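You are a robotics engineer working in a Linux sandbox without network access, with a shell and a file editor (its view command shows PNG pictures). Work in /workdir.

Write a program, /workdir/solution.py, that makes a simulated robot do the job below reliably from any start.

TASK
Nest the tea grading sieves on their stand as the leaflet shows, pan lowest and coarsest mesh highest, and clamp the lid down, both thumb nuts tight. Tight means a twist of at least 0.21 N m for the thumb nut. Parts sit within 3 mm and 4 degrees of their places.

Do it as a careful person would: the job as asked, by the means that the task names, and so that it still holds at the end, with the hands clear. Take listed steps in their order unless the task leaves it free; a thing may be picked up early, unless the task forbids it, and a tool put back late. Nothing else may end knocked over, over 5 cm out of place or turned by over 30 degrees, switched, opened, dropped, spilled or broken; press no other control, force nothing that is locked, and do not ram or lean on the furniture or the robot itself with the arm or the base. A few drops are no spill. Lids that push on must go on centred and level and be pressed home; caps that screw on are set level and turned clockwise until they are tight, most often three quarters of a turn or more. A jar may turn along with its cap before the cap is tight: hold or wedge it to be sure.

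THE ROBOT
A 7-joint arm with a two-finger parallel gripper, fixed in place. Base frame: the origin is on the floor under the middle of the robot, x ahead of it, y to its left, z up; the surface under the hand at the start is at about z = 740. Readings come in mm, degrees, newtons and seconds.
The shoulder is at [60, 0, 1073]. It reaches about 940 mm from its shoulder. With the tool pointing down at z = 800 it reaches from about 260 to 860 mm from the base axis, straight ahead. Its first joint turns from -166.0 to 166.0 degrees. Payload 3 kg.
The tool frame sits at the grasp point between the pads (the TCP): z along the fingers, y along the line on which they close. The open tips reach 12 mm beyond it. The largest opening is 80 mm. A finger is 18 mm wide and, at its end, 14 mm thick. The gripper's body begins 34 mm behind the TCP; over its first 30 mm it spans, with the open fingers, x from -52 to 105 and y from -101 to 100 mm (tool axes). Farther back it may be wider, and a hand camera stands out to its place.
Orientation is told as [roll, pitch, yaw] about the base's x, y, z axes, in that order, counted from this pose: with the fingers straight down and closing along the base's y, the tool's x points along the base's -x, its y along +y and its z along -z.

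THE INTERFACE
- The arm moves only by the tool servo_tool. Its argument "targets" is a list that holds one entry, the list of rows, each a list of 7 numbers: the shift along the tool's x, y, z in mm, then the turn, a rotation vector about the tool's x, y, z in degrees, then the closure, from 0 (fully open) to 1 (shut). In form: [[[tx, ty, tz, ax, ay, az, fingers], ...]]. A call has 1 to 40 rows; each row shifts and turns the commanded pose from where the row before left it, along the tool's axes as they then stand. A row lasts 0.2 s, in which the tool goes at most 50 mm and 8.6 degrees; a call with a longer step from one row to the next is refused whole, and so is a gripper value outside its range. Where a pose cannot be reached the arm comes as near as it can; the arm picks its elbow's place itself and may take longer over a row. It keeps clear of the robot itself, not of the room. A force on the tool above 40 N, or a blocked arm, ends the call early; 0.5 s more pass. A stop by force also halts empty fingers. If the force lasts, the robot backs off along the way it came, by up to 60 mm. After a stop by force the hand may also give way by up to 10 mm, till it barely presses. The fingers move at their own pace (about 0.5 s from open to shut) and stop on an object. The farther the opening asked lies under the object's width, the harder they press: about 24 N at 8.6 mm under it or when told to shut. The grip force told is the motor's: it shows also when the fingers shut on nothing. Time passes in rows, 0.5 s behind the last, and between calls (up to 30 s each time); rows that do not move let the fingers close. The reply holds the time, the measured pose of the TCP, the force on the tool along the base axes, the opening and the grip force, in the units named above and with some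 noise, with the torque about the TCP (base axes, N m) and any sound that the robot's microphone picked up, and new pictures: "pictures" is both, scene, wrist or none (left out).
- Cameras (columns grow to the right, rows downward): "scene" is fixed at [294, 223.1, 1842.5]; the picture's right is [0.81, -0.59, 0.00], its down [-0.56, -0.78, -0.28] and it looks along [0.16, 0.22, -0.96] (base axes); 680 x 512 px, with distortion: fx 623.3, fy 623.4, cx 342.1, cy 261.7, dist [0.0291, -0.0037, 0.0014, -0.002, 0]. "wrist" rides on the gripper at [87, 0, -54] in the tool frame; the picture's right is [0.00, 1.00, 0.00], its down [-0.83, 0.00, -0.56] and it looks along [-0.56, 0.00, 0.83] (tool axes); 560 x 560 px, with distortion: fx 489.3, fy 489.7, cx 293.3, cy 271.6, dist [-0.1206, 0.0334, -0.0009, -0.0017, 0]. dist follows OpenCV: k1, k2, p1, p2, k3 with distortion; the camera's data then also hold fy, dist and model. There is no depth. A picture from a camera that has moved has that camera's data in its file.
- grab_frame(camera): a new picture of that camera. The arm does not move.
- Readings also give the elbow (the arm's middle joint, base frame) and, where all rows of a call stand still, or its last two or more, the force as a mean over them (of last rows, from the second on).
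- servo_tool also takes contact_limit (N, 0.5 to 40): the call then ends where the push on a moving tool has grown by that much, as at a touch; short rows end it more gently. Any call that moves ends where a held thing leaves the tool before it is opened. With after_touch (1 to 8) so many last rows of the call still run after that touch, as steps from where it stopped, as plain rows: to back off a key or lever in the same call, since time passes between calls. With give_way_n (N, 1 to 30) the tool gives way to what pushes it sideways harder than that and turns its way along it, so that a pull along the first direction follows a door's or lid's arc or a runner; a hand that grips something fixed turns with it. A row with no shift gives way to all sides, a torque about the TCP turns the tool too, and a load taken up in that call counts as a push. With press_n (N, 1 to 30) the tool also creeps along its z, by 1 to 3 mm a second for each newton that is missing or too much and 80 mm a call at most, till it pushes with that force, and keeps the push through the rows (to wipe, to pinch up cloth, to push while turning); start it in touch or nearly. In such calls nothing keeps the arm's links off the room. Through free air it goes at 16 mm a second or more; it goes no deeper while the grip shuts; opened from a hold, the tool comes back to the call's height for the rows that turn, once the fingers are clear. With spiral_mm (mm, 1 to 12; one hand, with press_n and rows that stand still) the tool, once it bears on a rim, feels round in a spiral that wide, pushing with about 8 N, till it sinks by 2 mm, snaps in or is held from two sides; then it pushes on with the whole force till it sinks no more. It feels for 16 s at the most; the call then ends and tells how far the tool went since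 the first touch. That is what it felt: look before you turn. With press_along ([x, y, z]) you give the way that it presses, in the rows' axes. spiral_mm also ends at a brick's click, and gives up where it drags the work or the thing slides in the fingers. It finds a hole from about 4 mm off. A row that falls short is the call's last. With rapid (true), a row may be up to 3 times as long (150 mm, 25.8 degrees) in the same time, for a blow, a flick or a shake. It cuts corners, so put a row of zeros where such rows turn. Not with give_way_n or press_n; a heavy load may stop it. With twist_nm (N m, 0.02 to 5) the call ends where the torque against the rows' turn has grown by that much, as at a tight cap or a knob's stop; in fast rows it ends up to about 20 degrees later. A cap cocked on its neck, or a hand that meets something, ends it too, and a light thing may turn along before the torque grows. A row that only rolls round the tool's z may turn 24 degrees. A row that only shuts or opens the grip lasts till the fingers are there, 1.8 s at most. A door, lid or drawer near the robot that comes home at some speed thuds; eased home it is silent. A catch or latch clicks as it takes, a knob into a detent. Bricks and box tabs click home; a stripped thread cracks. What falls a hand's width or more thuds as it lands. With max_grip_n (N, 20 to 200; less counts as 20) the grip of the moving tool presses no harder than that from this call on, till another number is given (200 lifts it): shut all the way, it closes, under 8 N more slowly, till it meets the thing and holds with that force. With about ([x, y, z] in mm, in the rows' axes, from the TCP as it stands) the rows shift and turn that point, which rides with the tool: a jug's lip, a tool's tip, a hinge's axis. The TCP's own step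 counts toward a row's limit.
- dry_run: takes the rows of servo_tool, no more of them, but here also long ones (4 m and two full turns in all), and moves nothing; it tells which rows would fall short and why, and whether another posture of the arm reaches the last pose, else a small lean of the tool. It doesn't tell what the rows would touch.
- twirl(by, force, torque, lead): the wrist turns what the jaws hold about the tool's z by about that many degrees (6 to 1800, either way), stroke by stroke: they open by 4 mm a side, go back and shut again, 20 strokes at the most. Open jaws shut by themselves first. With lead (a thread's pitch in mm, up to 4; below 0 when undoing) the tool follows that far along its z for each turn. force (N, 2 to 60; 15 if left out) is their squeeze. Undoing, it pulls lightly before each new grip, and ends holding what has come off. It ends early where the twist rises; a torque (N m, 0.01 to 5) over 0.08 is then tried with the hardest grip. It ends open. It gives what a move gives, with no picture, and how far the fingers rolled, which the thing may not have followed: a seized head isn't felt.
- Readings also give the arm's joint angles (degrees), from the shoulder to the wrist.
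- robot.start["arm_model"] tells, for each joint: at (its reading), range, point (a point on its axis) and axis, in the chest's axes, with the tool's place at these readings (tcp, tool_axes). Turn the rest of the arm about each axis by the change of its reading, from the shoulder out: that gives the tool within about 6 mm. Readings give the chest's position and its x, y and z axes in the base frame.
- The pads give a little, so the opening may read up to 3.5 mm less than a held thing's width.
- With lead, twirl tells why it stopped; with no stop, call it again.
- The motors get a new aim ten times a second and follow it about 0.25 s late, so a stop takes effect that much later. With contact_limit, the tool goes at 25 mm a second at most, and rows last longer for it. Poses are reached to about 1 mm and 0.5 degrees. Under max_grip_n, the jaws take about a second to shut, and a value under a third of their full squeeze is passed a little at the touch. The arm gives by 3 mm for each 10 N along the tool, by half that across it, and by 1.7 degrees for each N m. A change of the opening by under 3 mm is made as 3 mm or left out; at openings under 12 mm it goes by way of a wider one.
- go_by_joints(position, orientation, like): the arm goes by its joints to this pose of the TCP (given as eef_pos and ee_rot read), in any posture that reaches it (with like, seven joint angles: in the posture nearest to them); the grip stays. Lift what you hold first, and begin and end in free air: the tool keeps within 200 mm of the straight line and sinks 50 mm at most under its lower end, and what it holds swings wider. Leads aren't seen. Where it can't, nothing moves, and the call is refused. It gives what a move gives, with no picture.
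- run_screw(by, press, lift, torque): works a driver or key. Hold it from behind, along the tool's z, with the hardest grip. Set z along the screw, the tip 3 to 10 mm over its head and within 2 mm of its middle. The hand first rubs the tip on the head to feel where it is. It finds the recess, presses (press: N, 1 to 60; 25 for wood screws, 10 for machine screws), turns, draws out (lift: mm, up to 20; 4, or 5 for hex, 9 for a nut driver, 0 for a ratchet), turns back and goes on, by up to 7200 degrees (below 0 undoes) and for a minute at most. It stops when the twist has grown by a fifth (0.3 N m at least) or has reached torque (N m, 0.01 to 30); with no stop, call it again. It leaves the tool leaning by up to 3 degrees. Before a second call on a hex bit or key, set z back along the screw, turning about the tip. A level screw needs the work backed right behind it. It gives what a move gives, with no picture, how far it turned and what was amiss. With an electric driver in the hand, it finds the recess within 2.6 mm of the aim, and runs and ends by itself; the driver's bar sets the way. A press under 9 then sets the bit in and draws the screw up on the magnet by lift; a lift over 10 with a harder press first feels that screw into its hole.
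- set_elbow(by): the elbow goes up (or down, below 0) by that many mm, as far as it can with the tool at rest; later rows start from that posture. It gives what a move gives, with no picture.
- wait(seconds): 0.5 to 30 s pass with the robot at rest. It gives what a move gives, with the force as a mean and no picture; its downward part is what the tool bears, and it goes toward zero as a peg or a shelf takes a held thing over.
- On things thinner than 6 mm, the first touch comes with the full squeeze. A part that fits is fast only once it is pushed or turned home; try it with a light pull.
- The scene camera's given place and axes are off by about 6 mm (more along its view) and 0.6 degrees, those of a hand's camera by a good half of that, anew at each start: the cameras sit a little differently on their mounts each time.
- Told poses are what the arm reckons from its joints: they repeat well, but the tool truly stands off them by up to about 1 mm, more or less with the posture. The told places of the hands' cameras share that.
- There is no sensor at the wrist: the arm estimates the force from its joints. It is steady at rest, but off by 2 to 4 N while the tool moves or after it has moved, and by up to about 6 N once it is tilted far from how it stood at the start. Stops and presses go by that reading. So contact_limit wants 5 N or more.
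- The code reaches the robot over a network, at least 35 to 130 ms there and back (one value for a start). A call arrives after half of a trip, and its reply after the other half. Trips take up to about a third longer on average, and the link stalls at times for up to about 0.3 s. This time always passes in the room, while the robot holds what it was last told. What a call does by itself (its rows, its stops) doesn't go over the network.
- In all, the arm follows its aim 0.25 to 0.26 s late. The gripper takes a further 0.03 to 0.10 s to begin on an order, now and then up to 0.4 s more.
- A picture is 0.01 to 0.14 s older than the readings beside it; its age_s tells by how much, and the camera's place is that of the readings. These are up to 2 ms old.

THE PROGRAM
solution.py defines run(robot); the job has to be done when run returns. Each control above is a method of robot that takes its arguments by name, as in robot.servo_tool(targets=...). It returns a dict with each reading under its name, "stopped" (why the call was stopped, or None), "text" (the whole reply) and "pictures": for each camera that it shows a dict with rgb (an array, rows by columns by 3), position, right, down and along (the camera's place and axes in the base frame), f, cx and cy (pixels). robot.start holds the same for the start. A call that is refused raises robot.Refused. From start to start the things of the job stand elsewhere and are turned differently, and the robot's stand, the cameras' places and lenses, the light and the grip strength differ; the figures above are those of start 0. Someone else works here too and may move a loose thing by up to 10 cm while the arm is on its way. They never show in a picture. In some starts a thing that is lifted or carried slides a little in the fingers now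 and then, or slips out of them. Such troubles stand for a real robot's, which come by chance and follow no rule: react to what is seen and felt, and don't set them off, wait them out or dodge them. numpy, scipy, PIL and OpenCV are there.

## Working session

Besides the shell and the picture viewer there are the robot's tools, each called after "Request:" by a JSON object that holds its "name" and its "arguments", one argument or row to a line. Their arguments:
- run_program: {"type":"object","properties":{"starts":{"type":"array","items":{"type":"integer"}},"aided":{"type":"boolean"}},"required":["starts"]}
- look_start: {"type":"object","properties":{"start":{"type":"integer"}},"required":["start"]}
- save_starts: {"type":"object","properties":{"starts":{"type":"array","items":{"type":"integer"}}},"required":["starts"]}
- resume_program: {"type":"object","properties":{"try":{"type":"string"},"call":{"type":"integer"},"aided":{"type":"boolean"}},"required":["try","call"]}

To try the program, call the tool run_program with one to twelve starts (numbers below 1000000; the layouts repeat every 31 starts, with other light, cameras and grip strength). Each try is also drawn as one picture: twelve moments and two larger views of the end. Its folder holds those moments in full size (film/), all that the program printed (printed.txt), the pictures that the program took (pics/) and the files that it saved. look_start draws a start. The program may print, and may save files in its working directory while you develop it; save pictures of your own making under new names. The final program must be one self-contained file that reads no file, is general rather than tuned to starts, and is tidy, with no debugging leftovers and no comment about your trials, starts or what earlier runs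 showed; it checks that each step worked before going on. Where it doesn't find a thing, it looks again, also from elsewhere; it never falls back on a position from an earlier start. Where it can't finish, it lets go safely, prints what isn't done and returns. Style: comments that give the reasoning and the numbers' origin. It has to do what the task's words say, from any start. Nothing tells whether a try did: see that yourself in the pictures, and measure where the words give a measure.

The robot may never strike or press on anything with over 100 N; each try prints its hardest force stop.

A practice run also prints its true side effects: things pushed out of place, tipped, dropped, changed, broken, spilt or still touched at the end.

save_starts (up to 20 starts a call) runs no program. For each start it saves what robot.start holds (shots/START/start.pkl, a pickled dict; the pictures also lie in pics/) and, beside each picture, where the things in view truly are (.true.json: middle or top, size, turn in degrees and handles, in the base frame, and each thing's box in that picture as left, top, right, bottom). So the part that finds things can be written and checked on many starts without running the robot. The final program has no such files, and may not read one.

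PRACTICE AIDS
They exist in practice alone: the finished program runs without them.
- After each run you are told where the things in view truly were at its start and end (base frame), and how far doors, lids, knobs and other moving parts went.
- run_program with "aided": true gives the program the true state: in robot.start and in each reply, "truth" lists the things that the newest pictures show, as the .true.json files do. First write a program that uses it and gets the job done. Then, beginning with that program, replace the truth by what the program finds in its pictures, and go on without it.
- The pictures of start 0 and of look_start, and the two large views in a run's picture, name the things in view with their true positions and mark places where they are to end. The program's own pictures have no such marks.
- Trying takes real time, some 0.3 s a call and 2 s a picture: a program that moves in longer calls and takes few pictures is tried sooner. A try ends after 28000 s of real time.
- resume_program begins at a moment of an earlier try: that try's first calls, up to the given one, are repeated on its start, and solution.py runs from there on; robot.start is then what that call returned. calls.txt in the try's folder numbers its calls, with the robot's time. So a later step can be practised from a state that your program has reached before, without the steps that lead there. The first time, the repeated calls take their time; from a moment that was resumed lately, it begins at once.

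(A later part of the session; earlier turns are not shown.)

View /workdir/v/last.png

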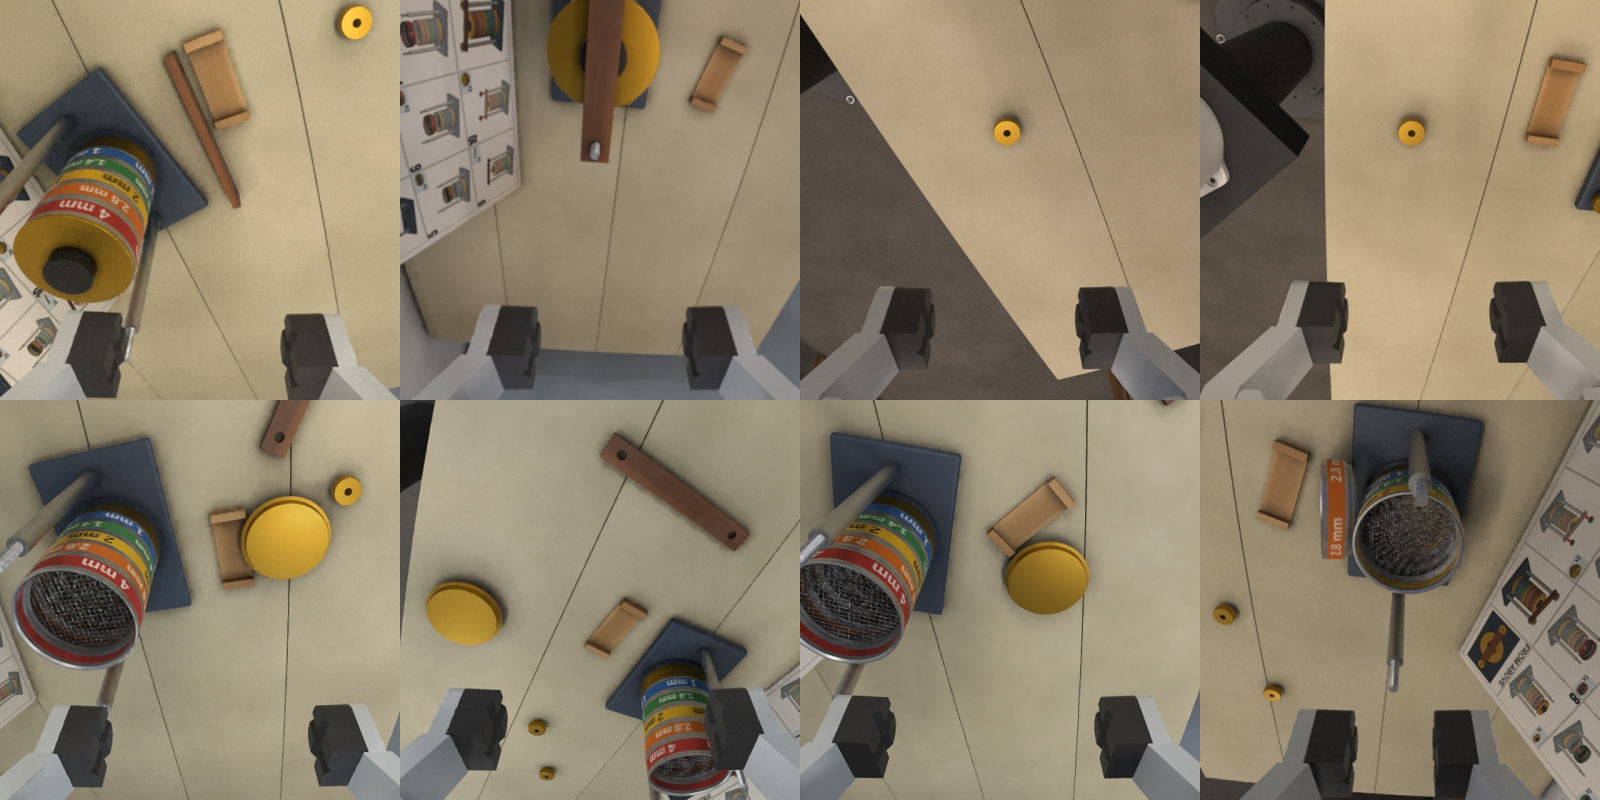

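```bash
cd /workdir && ls && wc -l src/*.py solution.py && cat src/a_base.py
```

```text
TODO.txt
__pycache__
b1.txt
b2.txt
build.py
bundle.py
cal.pkl
cal1.0.pkl
cal2.2.pkl
camlib.py
data.py
dbg.py
dbg1.py
dbg2.py
dbg3.py
dbg4.py
dev.py
dev_stub.py
drop.py
e1.py
e2.py
e3.py
e4.py
e5.py
e6.py
e7.py
e8.py
e_fit_tags.bak
ed.py
g_job_old.bak
lib0.py
lib1.py
lid.pkl
off.py
offplan.py
p1.py
p2.py
p3.py
p4.py
p5.py
p6.py
pics
r102.py
r121.py
r125.py
r204.py
r222.py
r92.py
res.py
runs
sheet.py
sheet2.py
shots
solution.py
src
src_025
src_035
src_038
src_040
st035.json
st1.py
start0
summary.py
t_17.py
t_17b.py
t_bar.py
t_bar2.py
t_bar3.py
t_cal.py
t_cmp.py
t_cmp2.py
t_col.py
t_det.py
t_drift.py
t_eyes.py
t_far.py
t_far2.py
t_flip.py
t_flip2.py
t_fp.py
t_hue.py
t_last.py
t_leaf.py
t_leaf2.py
t_lid.py
t_lid2.py
t_lie.py
t_lie2.py
t_moves.py
t_nut.py
t_obs.py
t_off.py
t_park.py
t_post.py
t_prof.py
t_rec.py
t_rec2.py
t_rest.py
t_search.py
t_shift.py
t_show.py
t_slip.py
t_sp.py
t_st.py
t_stand.py
t_w.py
t_wrist.py
tr.py
unused.py
v
   148 src/a_base.py
   188 src/b_arm.py
   367 src/c_plan.py
   235 src/d_see.py
   199 src/e_fit.py
   295 src/f_eyes.py
   406 src/g_job.py
  1838 solution.py
  3676 total
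"""Nest the tea sieves on their stand, put the lid and the clamp bar on, and tighten both thumb nuts.

Lengths are in mm, angles in degrees and forces in N, in the base frame unless a name says otherwise.
"""
import itertools

import cv2
import numpy as np
from scipy.spatial.transform import Rotation

# ----------------------------------------------------------------------------------------------
# The kit. Sizes are those of the parts, measured in close pictures; heights count from a part's foot.
# ----------------------------------------------------------------------------------------------
TABLE = 740.0                                # the work surface, as the robot's description gives it
# The leaflet's order. The bands read 1, 1.4, 2, 2.8 and 4 mm, so the coarsest mesh ends highest.
STACK = ("pan", "blue sieve", "green sieve", "yellow sieve", "orange sieve", "red sieve", "lid")
RING_RADIUS, RING_INSIDE, RING_HEIGHT, RIM_BEVEL = 52.0, 48.6, 32.0, 2.0
SKIRT = 8.0                                  # the narrower foot that enters the ring below
PITCH = RING_HEIGHT - SKIRT                  # what each nested ring adds to the stack
WALL_RADIUS = (RING_RADIUS + RING_INSIDE) / 2
OUTER_BAND, INNER_BAND = (11.0, 27.0), (17.0, 26.0)    # the heights of a sieve's coloured bands
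LID_PLATE, LID_HEIGHT, KNOB_RADIUS = 11.0, 27.0, 20.8
BAR_LENGTH, BAR_WIDTH, BAR_HEIGHT, BAR_HOLE = 196.0, 28.0, 10.0, 5.3
REST_LENGTH, REST_WIDTH, REST_HEIGHT = 100.0, 40.0, 13.0
NUT_RADIUS, NUT_HEIGHT, NUT_HOLE = 16.0, 17.0, 4.3
BOSS_RADIUS, BOSS_HEIGHT = 9.0, 6.4          # the foot under a nut's knurled disc
PLATE_LENGTH, PLATE_WIDTH, PLATE_HEIGHT = 210.0, 136.0, 16.0
POST_OFFSET, POST_RADIUS, POST_SHOULDER = 80.0, 7.5, 188.0
SEAT_RADIUS, SEAT_TOP = 55.8, 23.0           # the ring on the plate that takes the pan
STUD_RADIUS, STUD_TIP, STUD_TOP, THREAD_PITCH = 4.0, 2.8, 219.0, 1.25
LEAFLET_WIDTH, LEAFLET_LENGTH, LEAFLET_LEAN = 422.0, 300.0, 60.0

UP = np.array([0.0, 0.0, 1.0])
TOOL_DOWN = np.diag([-1.0, 1.0, -1.0])       # the tool's axes at roll = pitch = yaw = 0


class Trouble(Exception):
    """A step did not work out; the caller may look again and repeat it."""


# ----------------------------------------------------------------------------------------------
# Geometry
# ----------------------------------------------------------------------------------------------
def turn(axis, angle):
    return Rotation.from_rotvec(np.asarray(axis, float) * angle, degrees=True).as_matrix()


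def unit(vector):
    return vector / np.linalg.norm(vector)


def heading(angle):
    return np.array([np.cos(np.radians(angle)), np.sin(np.radians(angle)), 0.0])


def bearing(vector):
    return float(np.degrees(np.arctan2(vector[1], vector[0])))


def wrap(angle, period=360.0):
    return (angle + period / 2) % period - period / 2


def gap(a, b):
    """The distance between two points as seen from above."""
    return float(np.hypot(a[0] - b[0], a[1] - b[1]))


def at_height(point, z):
    return np.array([point[0], point[1], z], float)


def crossing(eye, point, z):
    """Where the line of sight from `eye` through a point is at this height."""
    return eye + (point - eye) * (z - eye[2]) / (point[2] - eye[2])


def circle(radius, z, count=36):
    a = np.linspace(0, 2 * np.pi, count, endpoint=False)
    return np.c_[radius * np.cos(a), radius * np.sin(a), np.full(count, float(z))]


def grid(*axes):
    return np.stack(np.meshgrid(*axes, indexing="ij"), -1).reshape(-1, len(axes)).astype(float)


class Pose:
    """A place p and axes R (columns). `a @ b` is b, given in a's frame, in a's parent frame."""

    def __init__(self, p, R=None):
        self.p = np.array(p, float)
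        self.R = np.eye(3) if R is None else np.array(R, float)

    def __matmul__(self, other):
        return Pose(self.p + self.R @ other.p, self.R @ other.R)

    def inverse(self):
        return Pose(-self.R.T @ self.p, self.R.T)

    def apply(self, points):
        return np.asarray(points, float) @ self.R.T + self.p

    def local(self, points):
        return (np.asarray(points, float) - self.p) @ self.R

    def shifted(self, by):
        return Pose(self.p + by, self.R)

    def at(self, z):
        return Pose(at_height(self.p, z), self.R)

    def nudged(self, six):
        """Shifted by six[:3] and turned by the rotation vector six[3:], both in its own axes."""
        return self @ Pose(six[:3], turn(six[3:], 1.0))

    def angle_to(self, other):
        return float(np.degrees(Rotation.from_matrix(self.R.T @ other.R).magnitude()))

    def towards(self, other, share):
        vector = Rotation.from_matrix(self.R.T @ other.R).as_rotvec(degrees=True)
        return Pose(self.p + share * (other.p - self.p), self.R @ turn(vector, share))

    @property
    def yaw(self):
        """The turn about the vertical, for a part and for the tool alike."""
        return bearing(self.R[:, 1]) - 90.0

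    @property
    def tilt(self):
        return float(np.degrees(np.arccos(min(1.0, abs(self.R[2, 2])))))


def upright(point, yaw=0.0):
    return Pose(point, turn(UP, yaw))


def tool_down(point, yaw):
    return Pose(point, turn(UP, yaw) @ TOOL_DOWN)


def steps(poses, shift, angle):
    """The poses that cut the way through `poses` into steps of at most this shift and angle."""
    out = []
    for a, b in zip(poses, poses[1:]):
        count = int(np.ceil(max(np.linalg.norm(b.p - a.p) / shift, a.angle_to(b) / angle, 1e-6)))
        out += [a.towards(b, (i + 1) / count) for i in range(count)]
    return out
```

```bash
cd /workdir && cat src/b_arm.py src/c_plan.py
```

```text
# ----------------------------------------------------------------------------------------------
# The arm
# ----------------------------------------------------------------------------------------------
class Kinematics:
    """The arm's chain as robot.start describes it, always solved with the elbow straight up."""

    def __init__(self, start):
        model = start["arm_model"]
        chest = Pose(start["chest position"], np.array(start["chest axes"]).T)
        self.zero = np.array(model["at"], float)
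        self.limits = np.array(model["range"], float)
        self.points = chest.apply(model["point"])
        self.axes = np.array(model["axis"]) @ chest.R.T
        self.axes /= np.linalg.norm(self.axes, axis=1)[:, None]
        self.tool = chest @ Pose(model["tcp"], Rotation.from_matrix(np.array(model["tool_axes"]).T).as_matrix())
        self.shoulder = self.points[1]

    def forward(self, angles):
        """The tool's pose, and a point on each joint's axis with that axis."""
        turns = Rotation.from_rotvec(self.axes * (angles - self.zero)[:, None], degrees=True).as_matrix()
        R, p = np.eye(3), np.zeros(3)
        points, axes = np.empty((7, 3)), np.empty((7, 3))
        for i in range(7):
            points[i], axes[i] = R @ self.points[i] + p, R @ self.axes[i]
            R = R @ turns[i]
            p = points[i] - R @ self.points[i]
        return Pose(p, R) @ self.tool, points, axes

    def azimuth(self, point):
        return bearing(point - self.shoulder)

    def wrist(self, pose):
        """The wrist's centre, and the way from there along the forearm.

        The centre lies 210 mm up the tool, then 88 mm square to that towards the elbow. The elbow is 327 mm
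        from the shoulder and 393 mm from the wrist, and the forearm's axis passes it 12 degrees higher.
        """
        top, axis = pose.p - 210.0 * pose.R[:, 2], pose.R[:, 2]
        forearm = unit(at_height(self.shoulder - top, 0.0))
        for _ in range(1 if pose.tilt < 3.0 else 4):
            back = self.shoulder - top - 88.0 * unit(forearm - (forearm @ axis) * axis)
            length = np.linalg.norm(back)
            cosine = (length ** 2 + 393.0 ** 2 - 327.0 ** 2) / (2 * length * 393.0)
            rise = np.arccos(np.clip(cosine, -1, 1)) + np.radians(12.0)
            forearm = np.cos(rise) * back / length + np.sin(rise) * unit(UP - back[2] * back / length ** 2)
        return self.shoulder - back, forearm

    def stretch(self, pose):
        """From the shoulder to the wrist's centre: 719 mm with the arm straight."""
        return float(np.linalg.norm(self.wrist(pose)[0] - self.shoulder))

    def roll(self, pose):
        """About what the last joint reads at this pose."""
        middle = self.limits[6].mean()
        return middle + wrap(-bearing(pose.local(self.wrist(pose)[0])) - middle)

    def within_reach(self, pose):
        """A quick test. Under 225 mm of stretch the elbow is folded to its stop."""
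        return 225.0 < self.stretch(pose) < 712.0 and abs(self.roll(pose) - self.limits[6].mean()) < 156.0

    def inverse(self, pose):
        """The joint angles of this pose with the third joint at 0, or None."""
        angles = np.array([self.azimuth(pose.p), 25.0, 0.0, 115.0, 0.0, 40.0, self.roll(pose)])
        free = [0, 1, 3, 4, 5, 6]
        for _ in range(40):
            tool, points, axes = self.forward(angles)
            # 300 mm of shift weigh as much as one radian of turn.
            error = np.r_[(pose.p - tool.p) / 300.0, Rotation.from_matrix(pose.R @ tool.R.T).as_rotvec()]
            if np.linalg.norm(error) < 1e-3:
                inside = (angles > self.limits[:, 0] + 2).all() and (angles < self.limits[:, 1] - 2).all()
                return angles if inside else None
            J = np.vstack([np.cross(axes, tool.p - points).T / 300.0, axes.T])[:, free]
            step = np.degrees(np.linalg.solve(J.T @ J + 1e-4 * np.eye(6), J.T @ error))
            angles[free] += step * min(1.0, 20.0 / np.abs(step).max())
        return None


class Arm:
    """Moves by absolute poses. servo_tool takes steps from the commanded pose, so that is kept as `aim`."""

    SPEED = 110.0    # mm/s. The stop by force comes 0.25 s late; at this pace a collision stays under 100 N.
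    TOUCH = 6.0      # N. The force reading wanders by up to 4 N while the tool moves.
    PUSH = 10.0      # N. Enough to slide a nut over the chamfer of its stud.

    def __init__(self, robot):
        self.robot = robot
        self.kin = Kinematics(robot.start)
        self.closure = 0.0
        self.squeeze = 0.0    # the hardest grip so far
        self.read(robot.start)
        self.aim = self.pose

    def read(self, reply):
        self.reply = reply
        self.pose = Pose(reply["eef_pos"],
                         Rotation.from_euler("xyz", reply["ee_rot"], degrees=True).as_matrix() @ TOOL_DOWN)
        self.width = float(reply["width"])
        self.squeeze = max(self.squeeze, reply["finger_force"])
        return reply

    def miss(self, goal):
        return float(np.linalg.norm(self.pose.p - goal.p))

    def send(self, poses, **options):
        """One servo_tool call, a row for each pose. Returns why it stopped, or None."""
        rows = []
        for a, b in zip([self.aim] + poses, poses):
            step = a.inverse() @ b
            vector = Rotation.from_matrix(step.R).as_rotvec(degrees=True)
            rows.append([float(v) for v in (*step.p, *vector, self.closure)])
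        stopped = self.read(self.robot.servo_tool(targets=[rows], **options))["stopped"]
        # A stop, a press or a row that falls short leaves the commanded pose where the tool is.
        lost = stopped or "press_n" in options or self.miss(poses[-1]) > 3.0 or self.pose.angle_to(poses[-1]) > 1.5
        self.aim = self.pose if lost else poses[-1]
        return stopped

    def move(self, *goals, speed=SPEED, wary=False):
        """Straight lines through free air; raises Trouble where the tool does not arrive.

        A wary move is slow and ends at a light touch.
        """
        poses = steps([self.aim, *goals], 4.0 if wary else speed * 0.2, 8.0)
        for first in range(0, len(poses), 40):
            part = poses[first:first + 40]
            stopped = self.send(part, **({"contact_limit": self.PUSH} if wary else {}))
            if stopped:
                raise Trouble(stopped)
            if self.miss(part[-1]) > 8.0:
                raise Trouble("the arm fell short of a pose")

    def settle(self, goal, tolerance=0.45):
        """Move, then take out what friction in the joints has left over (up to 1 mm)."""
        self.move(goal, speed=60.0)
        for _ in range(3):
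            if gap(self.pose.p, goal.p) < tolerance and self.pose.angle_to(goal) < 0.4:
                break
            share = self.pose.towards(goal, 0.8)
            self.move(self.aim @ (self.pose.inverse() @ share))

    def feel(self, by, force=TOUCH):
        """Shift slowly and stop at a touch. Returns whether there was one."""
        stopped = self.send(steps([self.aim, self.aim.shifted(by)], 3.0, 8.0)[:40], contact_limit=force)
        if stopped and "force" not in stopped:
            raise Trouble(stopped)
        return bool(stopped)

    def ease_in(self):
        """Press down and feel round until what the hand holds sinks into its place."""
        if not self.send([self.aim] * 5, press_n=8, spiral_mm=4, press_along=(-self.aim.R[2]).tolist()):
            # Only a stop sets the commanded pose back to the measured one; it may be several mm off now.
            self.jump(self.pose, self.reply["joint angles"])

    def jump(self, goal, like=None):
        """Go by the joints, high over the work. This also puts the elbow back up: it wanders in servo rows."""
        angles = self.kin.inverse(goal) if like is None else np.array(like)
        if angles is None:
            raise Trouble("a pose is out of reach")
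        rpy = Rotation.from_matrix(goal.R @ TOOL_DOWN).as_euler("xyz", degrees=True)
        try:
            reply = self.robot.go_by_joints(position=goal.p.tolist(), orientation=rpy.tolist(), like=angles.tolist())
        except self.robot.Refused:
            # The same way in servo rows, kept from sinking under its lower end.
            way = [self.kin.forward(between)[0] for between in np.linspace(self.reply["joint angles"], angles, 12)]
            floor = min(self.aim.p[2], goal.p[2])
            return self.move(*[pose.at(max(pose.p[2], floor)) for pose in way[1:-1]], goal)
        self.read(reply)
        self.aim = goal if self.miss(goal) < 3.0 else self.pose
        if reply["stopped"] or self.miss(goal) > 8.0:
            raise Trouble(reply["stopped"] or "the arm fell short of a pose")

    def jaws(self, opening):
        self.closure = float(np.clip(1.0 - opening / 80.0, 0.0, 1.0))
        self.send([self.aim] * 2)

    def twirl(self, angle, opening):
        """Turn the nut between the fingers, clockwise from above. Returns whether the full torque was reached."""
        # Tight is 0.21 N m, and the torque read from the joints is good to about 0.1. Under 26 N of squeeze the
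        # fingers slide over the ribs soon after 0.35; from about 0.5 on the loose stand turns along.
        torque = float(np.clip(self.squeeze / 75.0, 0.35, 0.4))
        roll, lead = self.reply["joint angles"][6], THREAD_PITCH if angle > 0 else -THREAD_PITCH
        reply = self.read(self.robot.twirl(by=angle, force=25, torque=torque, lead=lead))
        self.aim = self.pose
        self.jaws(opening)
        # The last stroke may end over half a turn on, where the shorter way back is barred by the joint's stop.
        back = np.array([0, 0, 0, 0, 0, roll - reply["joint angles"][6]])
        self.move(self.aim.nudged(back / 2), self.aim.nudged(back))
        return "torque asked for" in (reply["stopped"] or "")

# ----------------------------------------------------------------------------------------------
# Room to move: the hand is a set of boxes and capsules, what stands about is a cloud of balls
# ----------------------------------------------------------------------------------------------
# (x, y and z ranges in the tool's axes), from the robot's description and pictures of the hand.
HAND_BOXES = np.array([
    [[-24, 24], [-104, 104], [-62, -34]],      # the body, thinner at its lower end
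    [[-35, 35], [-104, 104], [-152, -62]],     # the body, and the grip on the last link
    [[-53, -20], [-19, 19], [-98, -34]],       # the box on its back
    [[70, 112], [-17, 17], [-86, -39]],        # the camera
    [[30, 80], [-8, 8], [-112, -62]],          # the camera's stalk
], float)
HAND_CORNERS = np.vstack([grid(*box) for box in HAND_BOXES])
HIGH = TABLE + 330.0    # travel by the joints may sink 50 mm; the tips then still clear the 260 mm leaflet
TIGHT = 3.0             # with less clearance than this, the hand goes by touch
LEANS = (-30.0, 45.0)   # leaning further, the camera or the box on the hand's back meets the table before the tips
RING_OPENING, LID_OPENING, BAR_OPENING, NUT_OPENING = 22.0, 62.0, 46.0, 44.0    # 6 to 10 mm of room a side

# Half the width, half the length and the height of each kind of part.
SIZES = {
    "pan": (RING_RADIUS, RING_RADIUS, RING_HEIGHT),
    "sieve": (RING_RADIUS, RING_RADIUS, RING_HEIGHT),
    "lid": (RING_RADIUS, RING_RADIUS, LID_HEIGHT),
    "nut": (NUT_RADIUS, NUT_RADIUS, NUT_HEIGHT),
    "bar": (BAR_WIDTH / 2, BAR_LENGTH / 2, BAR_HEIGHT),
    "rest": (REST_WIDTH / 2, REST_LENGTH / 2, REST_HEIGHT),
}
# The middle of each kind in its own frame; for the nut, that of its disc.
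MIDDLE = {kind: UP * (size[2] + BOSS_HEIGHT * (kind == "nut")) / 2 for kind, size in SIZES.items()}
# How far over its own foot each kind bears what is dropped on it.
BEARING = {"pan": PITCH, "sieve": PITCH, "lid": LID_PLATE, "bar": BAR_HEIGHT, "nut": NUT_HEIGHT}


def box_distance(points, boxes):
    """The least distance from each point to the boxes, below 0 inside one."""
    out = np.abs(points[:, None] - boxes.mean(2)) - (boxes[..., 1] - boxes[..., 0]) / 2
    return (np.linalg.norm(np.maximum(out, 0), axis=2) + np.minimum(out.max(2), 0)).min(1)


def line_distance(points, a, b):
    share = np.clip((points - a) @ (b - a) / ((b - a) @ (b - a)), 0, 1)
    return np.linalg.norm(points - a - share[:, None] * (b - a), axis=1)


def balls(points, radius):
    return np.c_[points, np.full(len(points), float(radius))]


def board(along, across):
    """Points of the leaflet in its own frame, from their places on the leaning sheet."""
    return grid(along, across, [0]) @ turn([0, 1, 0], -LEAFLET_LEAN).T


def lean_for(held):
    """How far the tool has to lean, about the line on which the jaws close, for its load to be upright."""
    return float(np.degrees(np.arctan2(held.R[0, 2], -held.R[2, 2])))


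class Part:
    """A loose thing. Its pose has the origin under its middle, z up, and y along a bar."""

    def __init__(self, kind, pose):
        self.kind = kind
        self.name = kind        # a sieve's name gains its colour once that has been seen
        self.pose = pose
        self.placed = False

    def outline(self):
        """Points on its edges and its top, in its own frame."""
        x, y, top = SIZES[self.kind]
        if self.kind in ("bar", "rest"):
            return grid(np.linspace(-x, x, 3), np.linspace(-y, y, int(y / 5)), [0, top])
        if self.kind == "lid":
            return np.vstack([circle(x, LID_PLATE), circle(36, LID_PLATE, 18), circle(KNOB_RADIUS, top, 14)])
        if self.kind == "nut":
            return np.vstack([circle(x, top, 16), circle(x, BOSS_HEIGHT, 16), circle(BOSS_RADIUS, 0, 8)])
        return np.vstack([circle(x, top, 52), circle(x, top / 3, 52), circle(x / 2, top, 8)])

    @property
    def lowest(self):
        return min(self.pose.p[2], self.pose.apply(self.outline())[:, 2].min())

    @property
    def raised(self):
        """Whether it is on the stand or on another part, not on the table or the bar's rest."""
        return self.lowest > TABLE + PLATE_HEIGHT - 2.0

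    @property
    def fallen(self):
        """Whether it has tipped over. The bar does so about its length; a shadow beside it can feign 12 degrees."""
        if self.kind == "bar":
            return abs(self.pose.R[2, 0]) > np.sin(np.radians(18.0))
        return self.pose.R[2, 2] < np.cos(np.radians(30.0))

    def distance(self, points):
        """From points given in its own frame to its hull."""
        x, y, top = SIZES[self.kind]
        if self.kind in ("bar", "rest"):
            return box_distance(points, np.array([[[-x, x], [-y, y], [0, top]]]))
        out = np.c_[np.hypot(points[:, 0], points[:, 1]) - x, np.abs(points[:, 2] - top / 2) - top / 2]
        return np.linalg.norm(np.maximum(out, 0), axis=1) + np.minimum(out.max(1), 0)

    def overlaps(self, other):
        """Whether the two would stand in the same place, so that one must be a wrong or an old sighting."""
        if "rest" in (self.kind, other.kind):
< truncated lines 294-320 >
...ot, y through the posts
        self.leaflet = None    # origin in the middle of its lower edge, x towards its back
        self.parts = []

    def seat(self, level):
        """The foot of the part at this level of the stack: the pan's is 0, the lid's 6."""
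        return self.stand.shifted(UP * (PLATE_HEIGHT + level * PITCH))

    def stud(self, side):
        """The top of the left (1) or the right (-1) stud."""
        return self.stand @ Pose([0.0, side * POST_OFFSET, STUD_TOP])

    def floor(self, kind, eye, point):
        """The height of what a part lies on if its middle is in this line of sight: stack, plate or table."""
        def spot(pose, z):
            return pose.local([crossing(eye, point, z + MIDDLE[kind][2])]) * [1, 1, 0]

        tops = [(part.pose.p[2] + BEARING[part.kind], part) for part in self.parts if part.placed]
        floors = [z for z, part in tops if part.distance(spot(part.pose, z))[0] < 3.0]
        beyond = np.abs(spot(self.stand, TABLE + PLATE_HEIGHT)) - [PLATE_WIDTH / 2, PLATE_LENGTH / 2, 0]
        return max(floors, default=TABLE + PLATE_HEIGHT * (beyond.max() < 3.0))

    def cloud(self, without=None):
        """Everything but one part. The rest is left out with a bar that lies on it: the fingers stay above it."""
        on_rest = without and without.kind == "bar" and without.lowest > TABLE + REST_HEIGHT - 3.0
        found = [balls(part.pose.apply(part.outline()), 1.0) for part in self.parts
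                 if part is not without and not (part.kind == "rest" and on_rest)]
        plate = grid(np.linspace(-1, 1, 12) * PLATE_WIDTH / 2, np.linspace(-1, 1, 18) * PLATE_LENGTH / 2,
                     [PLATE_HEIGHT])
        posts = grid([0], [-POST_OFFSET, POST_OFFSET], np.arange(POST_SHOULDER - POST_RADIUS, PLATE_HEIGHT, -7))
        studs = grid([0], [-POST_OFFSET, POST_OFFSET], np.arange(STUD_TOP - STUD_RADIUS, POST_SHOULDER, -5))
        found += [balls(self.stand.apply(plate), 0.0), balls(self.stand.apply(posts), POST_RADIUS),
                  balls(self.stand.apply(studs), STUD_RADIUS)]
        if self.leaflet is not None:
            sheet = board(np.linspace(0, LEAFLET_LENGTH, 21), np.linspace(-1, 1, 29) * LEAFLET_WIDTH / 2)
            found.append(balls(self.leaflet.apply(sheet), 8.0))    # its place is known to about that much
        return np.vstack(found)

    def clearance(self, pose, opening, cloud, load=None):
        """The least gap between the cloud and the hand, the wrist and the load (a part and its pose in the tool)."""
        least = pose.apply(HAND_CORNERS)[:, 2].min() - TABLE
        cloud = cloud[np.hypot(*(cloud[:, :2] - pose.p[:2]).T) < 330.0]
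        if not len(cloud):
            return least
        points = cloud[:, :3]
        # A finger is 18 by 14 mm at its end and 27 mm thick at its root.
        fingers = [[[-10, 10], sorted([s * opening / 2, s * (opening / 2 + thick)]), z]
                   for s in (-1, 1) for thick, z in ((14, [-7, 12]), (27, [-34, -7]))]
        gaps = box_distance(pose.local(points), np.vstack([HAND_BOXES, fingers]))
        # The last two links stand along the tool. The forearm's fork passes the wrist's centre on the left.
        wrist, forearm = self.kin.wrist(pose)
        left = unit(np.cross(pose.R[:, 2], wrist - pose.p))
        for a, b, radius in ((pose.apply([0, 0, -150]), pose.apply([0, 0, -250]), 48.0),
                             (pose.apply([0, 0, -210]), wrist, 55.0),
                             (wrist, wrist + 75.0 * left, 62.0),
                             (wrist + 75.0 * left, wrist + 260.0 * forearm, 62.0)):
            gaps = np.minimum(gaps, line_distance(points, a, b) - radius)
        if load is not None:
            part, held = load
            gaps = np.minimum(gaps, part.distance((pose @ held).local(points)))
        return min(least, float((gaps - cloud[:, 3]).min()))

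    def way_clearance(self, poses, opening, cloud, load=None, needed=-np.inf):
        """The least clearance along a way; gives up as soon as that is under what is needed."""
        least = np.inf
        for pose in poses[:1] + steps(poses, 14.0, 7.0):
            if not self.kin.within_reach(pose):
                return -np.inf
            least = min(least, self.clearance(pose, opening, cloud, load))
            if least < needed:
                break
        return least

    def above(self, pose, z):
        """The pose at another height, drawn in or out where that would be beyond the arm's reach."""
        stretch, outward = self.kin.stretch(pose), heading(self.kin.azimuth(pose.p))
        pose = pose.at(z)
        for _ in range(120):
            if self.kin.stretch(pose) > np.clip(stretch, 700.0, 710.0):
                pose = pose.shifted(-3.0 * outward)
            elif self.kin.stretch(pose) < np.clip(stretch, 227.0, 245.0):
                pose = pose.shifted(3.0 * outward)
            else:
                break
        return pose

    def column(self, pose):
        """The way up from a pose to the height of travel. A tool that leans far backs out from under the stack."""
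        heights = [z for z in pose.p[2] + np.array([40.0, 90.0, 140.0, 220.0]) if z < HIGH - 5.0]
        back = at_height(pose.R[:, 2] / pose.R[2, 2], 0.0) * (pose.tilt > 25.0)
        return [pose] + [self.above(pose.shifted(back * np.clip(z - pose.p[2] - 40.0, 0.0, 100.0)), z)
                         for z in heights + [max(HIGH, pose.p[2])]]

    def best(self, options, cloud, needed=TIGHT, ample=14.0):
        """The option with the least cost, counting a lack of room as one, that can be reached from above."""
        choice, lowest = None, np.inf
        for grip in sorted(options, key=lambda option: option.cost):
            if grip.cost >= lowest:
                break
            enough = max(needed, ample - (lowest - grip.cost))
            if self.way_clearance([grip.pose], grip.opening, cloud) < enough:
                continue
            way = self.column(grip.pose)
            grip.room = self.way_clearance(way, grip.opening, cloud, needed=enough)
            cost = grip.cost + max(0.0, ample - grip.room) + 6.0 * max(0.0, TIGHT - grip.room)
            if (grip.room >= enough and cost < lowest
                    and all(self.kin.inverse(pose) is not None for pose in (way[0], way[-1]))):
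                choice, lowest = grip, cost
        return choice

    def strain(self, pose):
        """A cost for poses near the ends of the elbow's or the last joint's range, where the arm follows badly."""
        stretch = self.kin.stretch(pose)
        return (0.3 * max(0.0, stretch - 690.0, 260.0 - stretch)
                + 0.2 * max(0.0, abs(self.kin.roll(pose) - self.kin.limits[6].mean()) - 135.0))

    def ring_grips(self, part):
        """A ring is wider than the jaws, so one finger goes inside and they pinch its wall.

        Where an upright tool cannot get at it, the tool leans away from the ring's middle. The pads then tip
        the ring up until its wall lies flat on them, so it sits in the hand just the same. Beyond even that
        reach the TCP stays short of the wall, and the inner finger draws the ring in as the jaws shut.
        """
        outward = self.kin.azimuth(part.pose.p) - part.pose.yaw
        # Lean, depth of the TCP under the rim, how far it stays short, and the opening. The pads are 17 mm tall,
        # so they lie wholly on the wall at a depth of 8. A leaning tool grips higher to keep its low end clear.
        # The wide openings leave the inner tip 5 mm under the rim and the outer one just over the table.
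        ways = [(lean, 8 if lean < 11 else 6, 0, RING_OPENING) for lean in (0, 6, 11, 16, 21)]
        ways += [(21, 4, 22, 53), (26, 4, 18, 44), (30, 4, 15, 37)]
        for swing, side, (lean, depth, short, opening) in itertools.product(range(-180, 180, 10), (-1, 1), ways):
            inward = heading(outward + swing)
            square = tool_down(at_height(-WALL_RADIUS * inward, RING_HEIGHT - depth), outward + swing + 90.0 * side)
            pose = part.pose @ Pose(square.p - short * inward, turn(np.cross(inward, UP), lean) @ square.R)
            # Rings are let down by their near wall, so a like grip saves turning on the way.
            twist = abs(self.kin.roll(pose) + 90.0 * side)
            cost = 0.5 * lean + 40.0 * bool(short) + 0.03 * twist + self.strain(pose)
            yield Grip(pose, square.inverse(), opening, cost)

    def round_grips(self, part, height, opening, roll):
        """From above on a knob or a nut, best with the last joint at `roll`.

        A lean is about the line on which the jaws close, so the part stays upright on the table as they shut.
        """
        outward = self.kin.azimuth(part.pose.p) - part.pose.yaw
        for swing, lean in itertools.product(range(-180, 180, 5), (0, 10, -10, 20, -20, 30, -30, 40, 45, 50)):
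            # A leaning finger's corner hangs up to 3 mm lower than its end.
            square = tool_down([0, 0, height + 0.09 * abs(lean)], outward + swing)
            grip = Pose(square.p, square.R @ turn([0, 1, 0], lean))
            pose = part.pose @ grip
            yield Grip(pose, grip.inverse(), opening,
                       (8.0 + 0.5 * abs(lean)) * bool(lean) + 0.03 * abs(self.kin.roll(pose) - roll)
                       + self.strain(pose))

    def righting_grips(self, nut):
        """Across the disc of a nut that has fallen over, leaning so that the hand can turn it back the furthest.

        Where there is no room for that, it is only fetched out: from any side, or by the top of its two faces
        if it has rolled against the stand's plate.
        """
        disc, axis = nut.pose.apply(MIDDLE["nut"]), nut.pose.R[:, 2]
        # A leaning finger's corner hangs 15 mm under the TCP.
        point = at_height(disc, max(disc[2] + 5.0, nut.lowest + 16.5))
        for swing, lean, lift in itertools.product(range(0, 360, 10), (45, 30, 15, 0, -15, -25), (0.0, 11.0)):
            pose = tool_down(point + UP * lift, bearing(axis) + swing).nudged([0, 0, 0, 0, lean, 0])
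            held, off_faces = pose.inverse() @ nut.pose, abs(swing % 180 - 90)
            if not lift and (off_faces == 90 or axis[2] < -0.95):
                left = abs(lean_for(held) - np.clip(lean_for(held), *LEANS))
                yield Grip(pose, held, NUT_OPENING, 3.0 * left + self.strain(pose))
            elif not lift or off_faces <= 50 and abs(axis[2]) < 0.3:
                yield Grip(pose, held, NUT_OPENING, 600.0 + lift + 0.2 * off_faces + self.strain(pose), True)

    def bar_grips(self, part, to_fit):
        """Across the bar, the tips 1.5 mm over its underside, so that it can be set on a flat top.

        To be fitted it is held off its middle, towards the camera, which then has the nearer hole in full view.
        The hand is too wide to follow a bar that is rolled, so that is taken like a flat one on its lowest edge.
        """
        along = part.pose.R[:, 1]
        across = unit(np.cross(along, UP))
        up = np.cross(across, along)
        depth = np.abs(up @ part.pose.R) @ [BAR_WIDTH / 2, 0.0, BAR_HEIGHT / 2]
        flat = Pose(part.pose.apply(MIDDLE["bar"]) - depth * up, np.c_[across, along, up])
        places = [(offset, 40.0 + rank, True) for rank, offset in enumerate((0, 15, -15, 30, -30, 50, -50, 70, -70))]
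        if to_fit and not part.fallen:
            places += [(offset, rank, False) for rank, offset in enumerate((42, 36, 48, 30))]
        for (offset, cost, makeshift), side in itertools.product(places, (-1, 1)):
            square = tool_down([0, 0, 13.5], 90.0 * side)
            grip = Pose(square.p + offset * square.R[:, 0], square.R)
            pose = flat @ grip
            twist = abs(abs(self.kin.roll(pose)) - 90.0)
            yield Grip(pose, grip.inverse(), BAR_OPENING, cost + 0.01 * twist + self.strain(pose), makeshift)

    def placings(self, part, held, foot, roll, opening):
        """The tool poses that put a held part on this foot, best with the last joint at `roll`."""
        for yaw in range(0, 360, 180 if part.kind == "bar" else 5):
            pose = foot @ upright([0, 0, 0], yaw) @ held.inverse()
            # Rings are let down by their near wall: the far one is harder to reach and close to the leaflet.
            if part.kind not in ("pan", "sieve") or (foot.p - pose.p) @ self.stand.R[:, 0] > 40.0:
                yield Grip(pose, held, opening, 0.02 * abs(self.kin.roll(pose) - roll) + self.strain(pose))

    def carry(self, start, goal, part, held, opening):
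        """A way for a held part from one pose in free air to another.

        It stays as low as the neighbours allow, so that a part that slips has the least way to fall, and
        rises only in front of its goal. Where no low way is free it goes over the posts.
        """
        cloud, load = self.cloud(part), (part, held)
        needed = min(8.0, min(self.clearance(p, opening, cloud, load) for p in (start, goal)) - 0.5)

        def route(*corners):
            # The last joint cannot go all the way round, so the turn is shared out by that joint's angle.
            points = np.vstack([np.linspace(a, b, 3)[1:] for a, b in zip(corners, corners[1:])])
            run = np.cumsum([gap(a, b) for a, b in zip([corners[0], *points], points)])
            rolls = np.interp(run, [0.0, max(run[-1], 1.0)], [self.kin.roll(start), self.kin.roll(goal)])
            return [Pose(point, turn(UP, self.kin.azimuth(point) - roll - goal.yaw) @ goal.R)
                    for point, roll in zip(points[:-1], rolls)]

        low = max(start.p[2], TABLE + RING_HEIGHT + 12.0 + max(held.p[2], 12.0))
        top = max(low, goal.p[2])
        first, last = [start, self.above(start, low)], [self.above(goal, top), goal]
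        twist = abs(self.kin.roll(start) - self.kin.roll(goal))
        straight = (gap(start.p, goal.p) < 60.0 or top == low) and twist < 120.0
        ways = [[start, self.above(start, top)] + last] if straight else []
        back = -self.stand.R[:, 0] if gap(goal.p, self.stand.p) < 110.0 else np.zeros(3)
        detours = [self.stand.apply([x, y, low - TABLE]) for x in (-150, -220, -290) for y in (-300, -200, 200, 300)]
        for distance, detour in itertools.product((130.0, 170.0), [None] + detours):
            front = goal.shifted(back * distance).at(low)
            middle = (first[-1].p + front.p) / 2 if detour is None else detour
            ways.append(first + route(first[-1].p, middle, front.p) + [front, front.at(top)] + last)
        ways.sort(key=lambda way: sum(np.linalg.norm(a.p - b.p) for a, b in zip(way, way[1:])))
        up, down = self.column(start), self.column(goal)
        ways.append(up + route(up[-1].p, (up[-1].p + down[-1].p) / 2, down[-1].p) + down[::-1])
        for way in ways:
            if self.way_clearance(way, opening, cloud, load, needed) >= needed:
                return way
        raise Trouble(f"there is no free way for the {part.name}")
```

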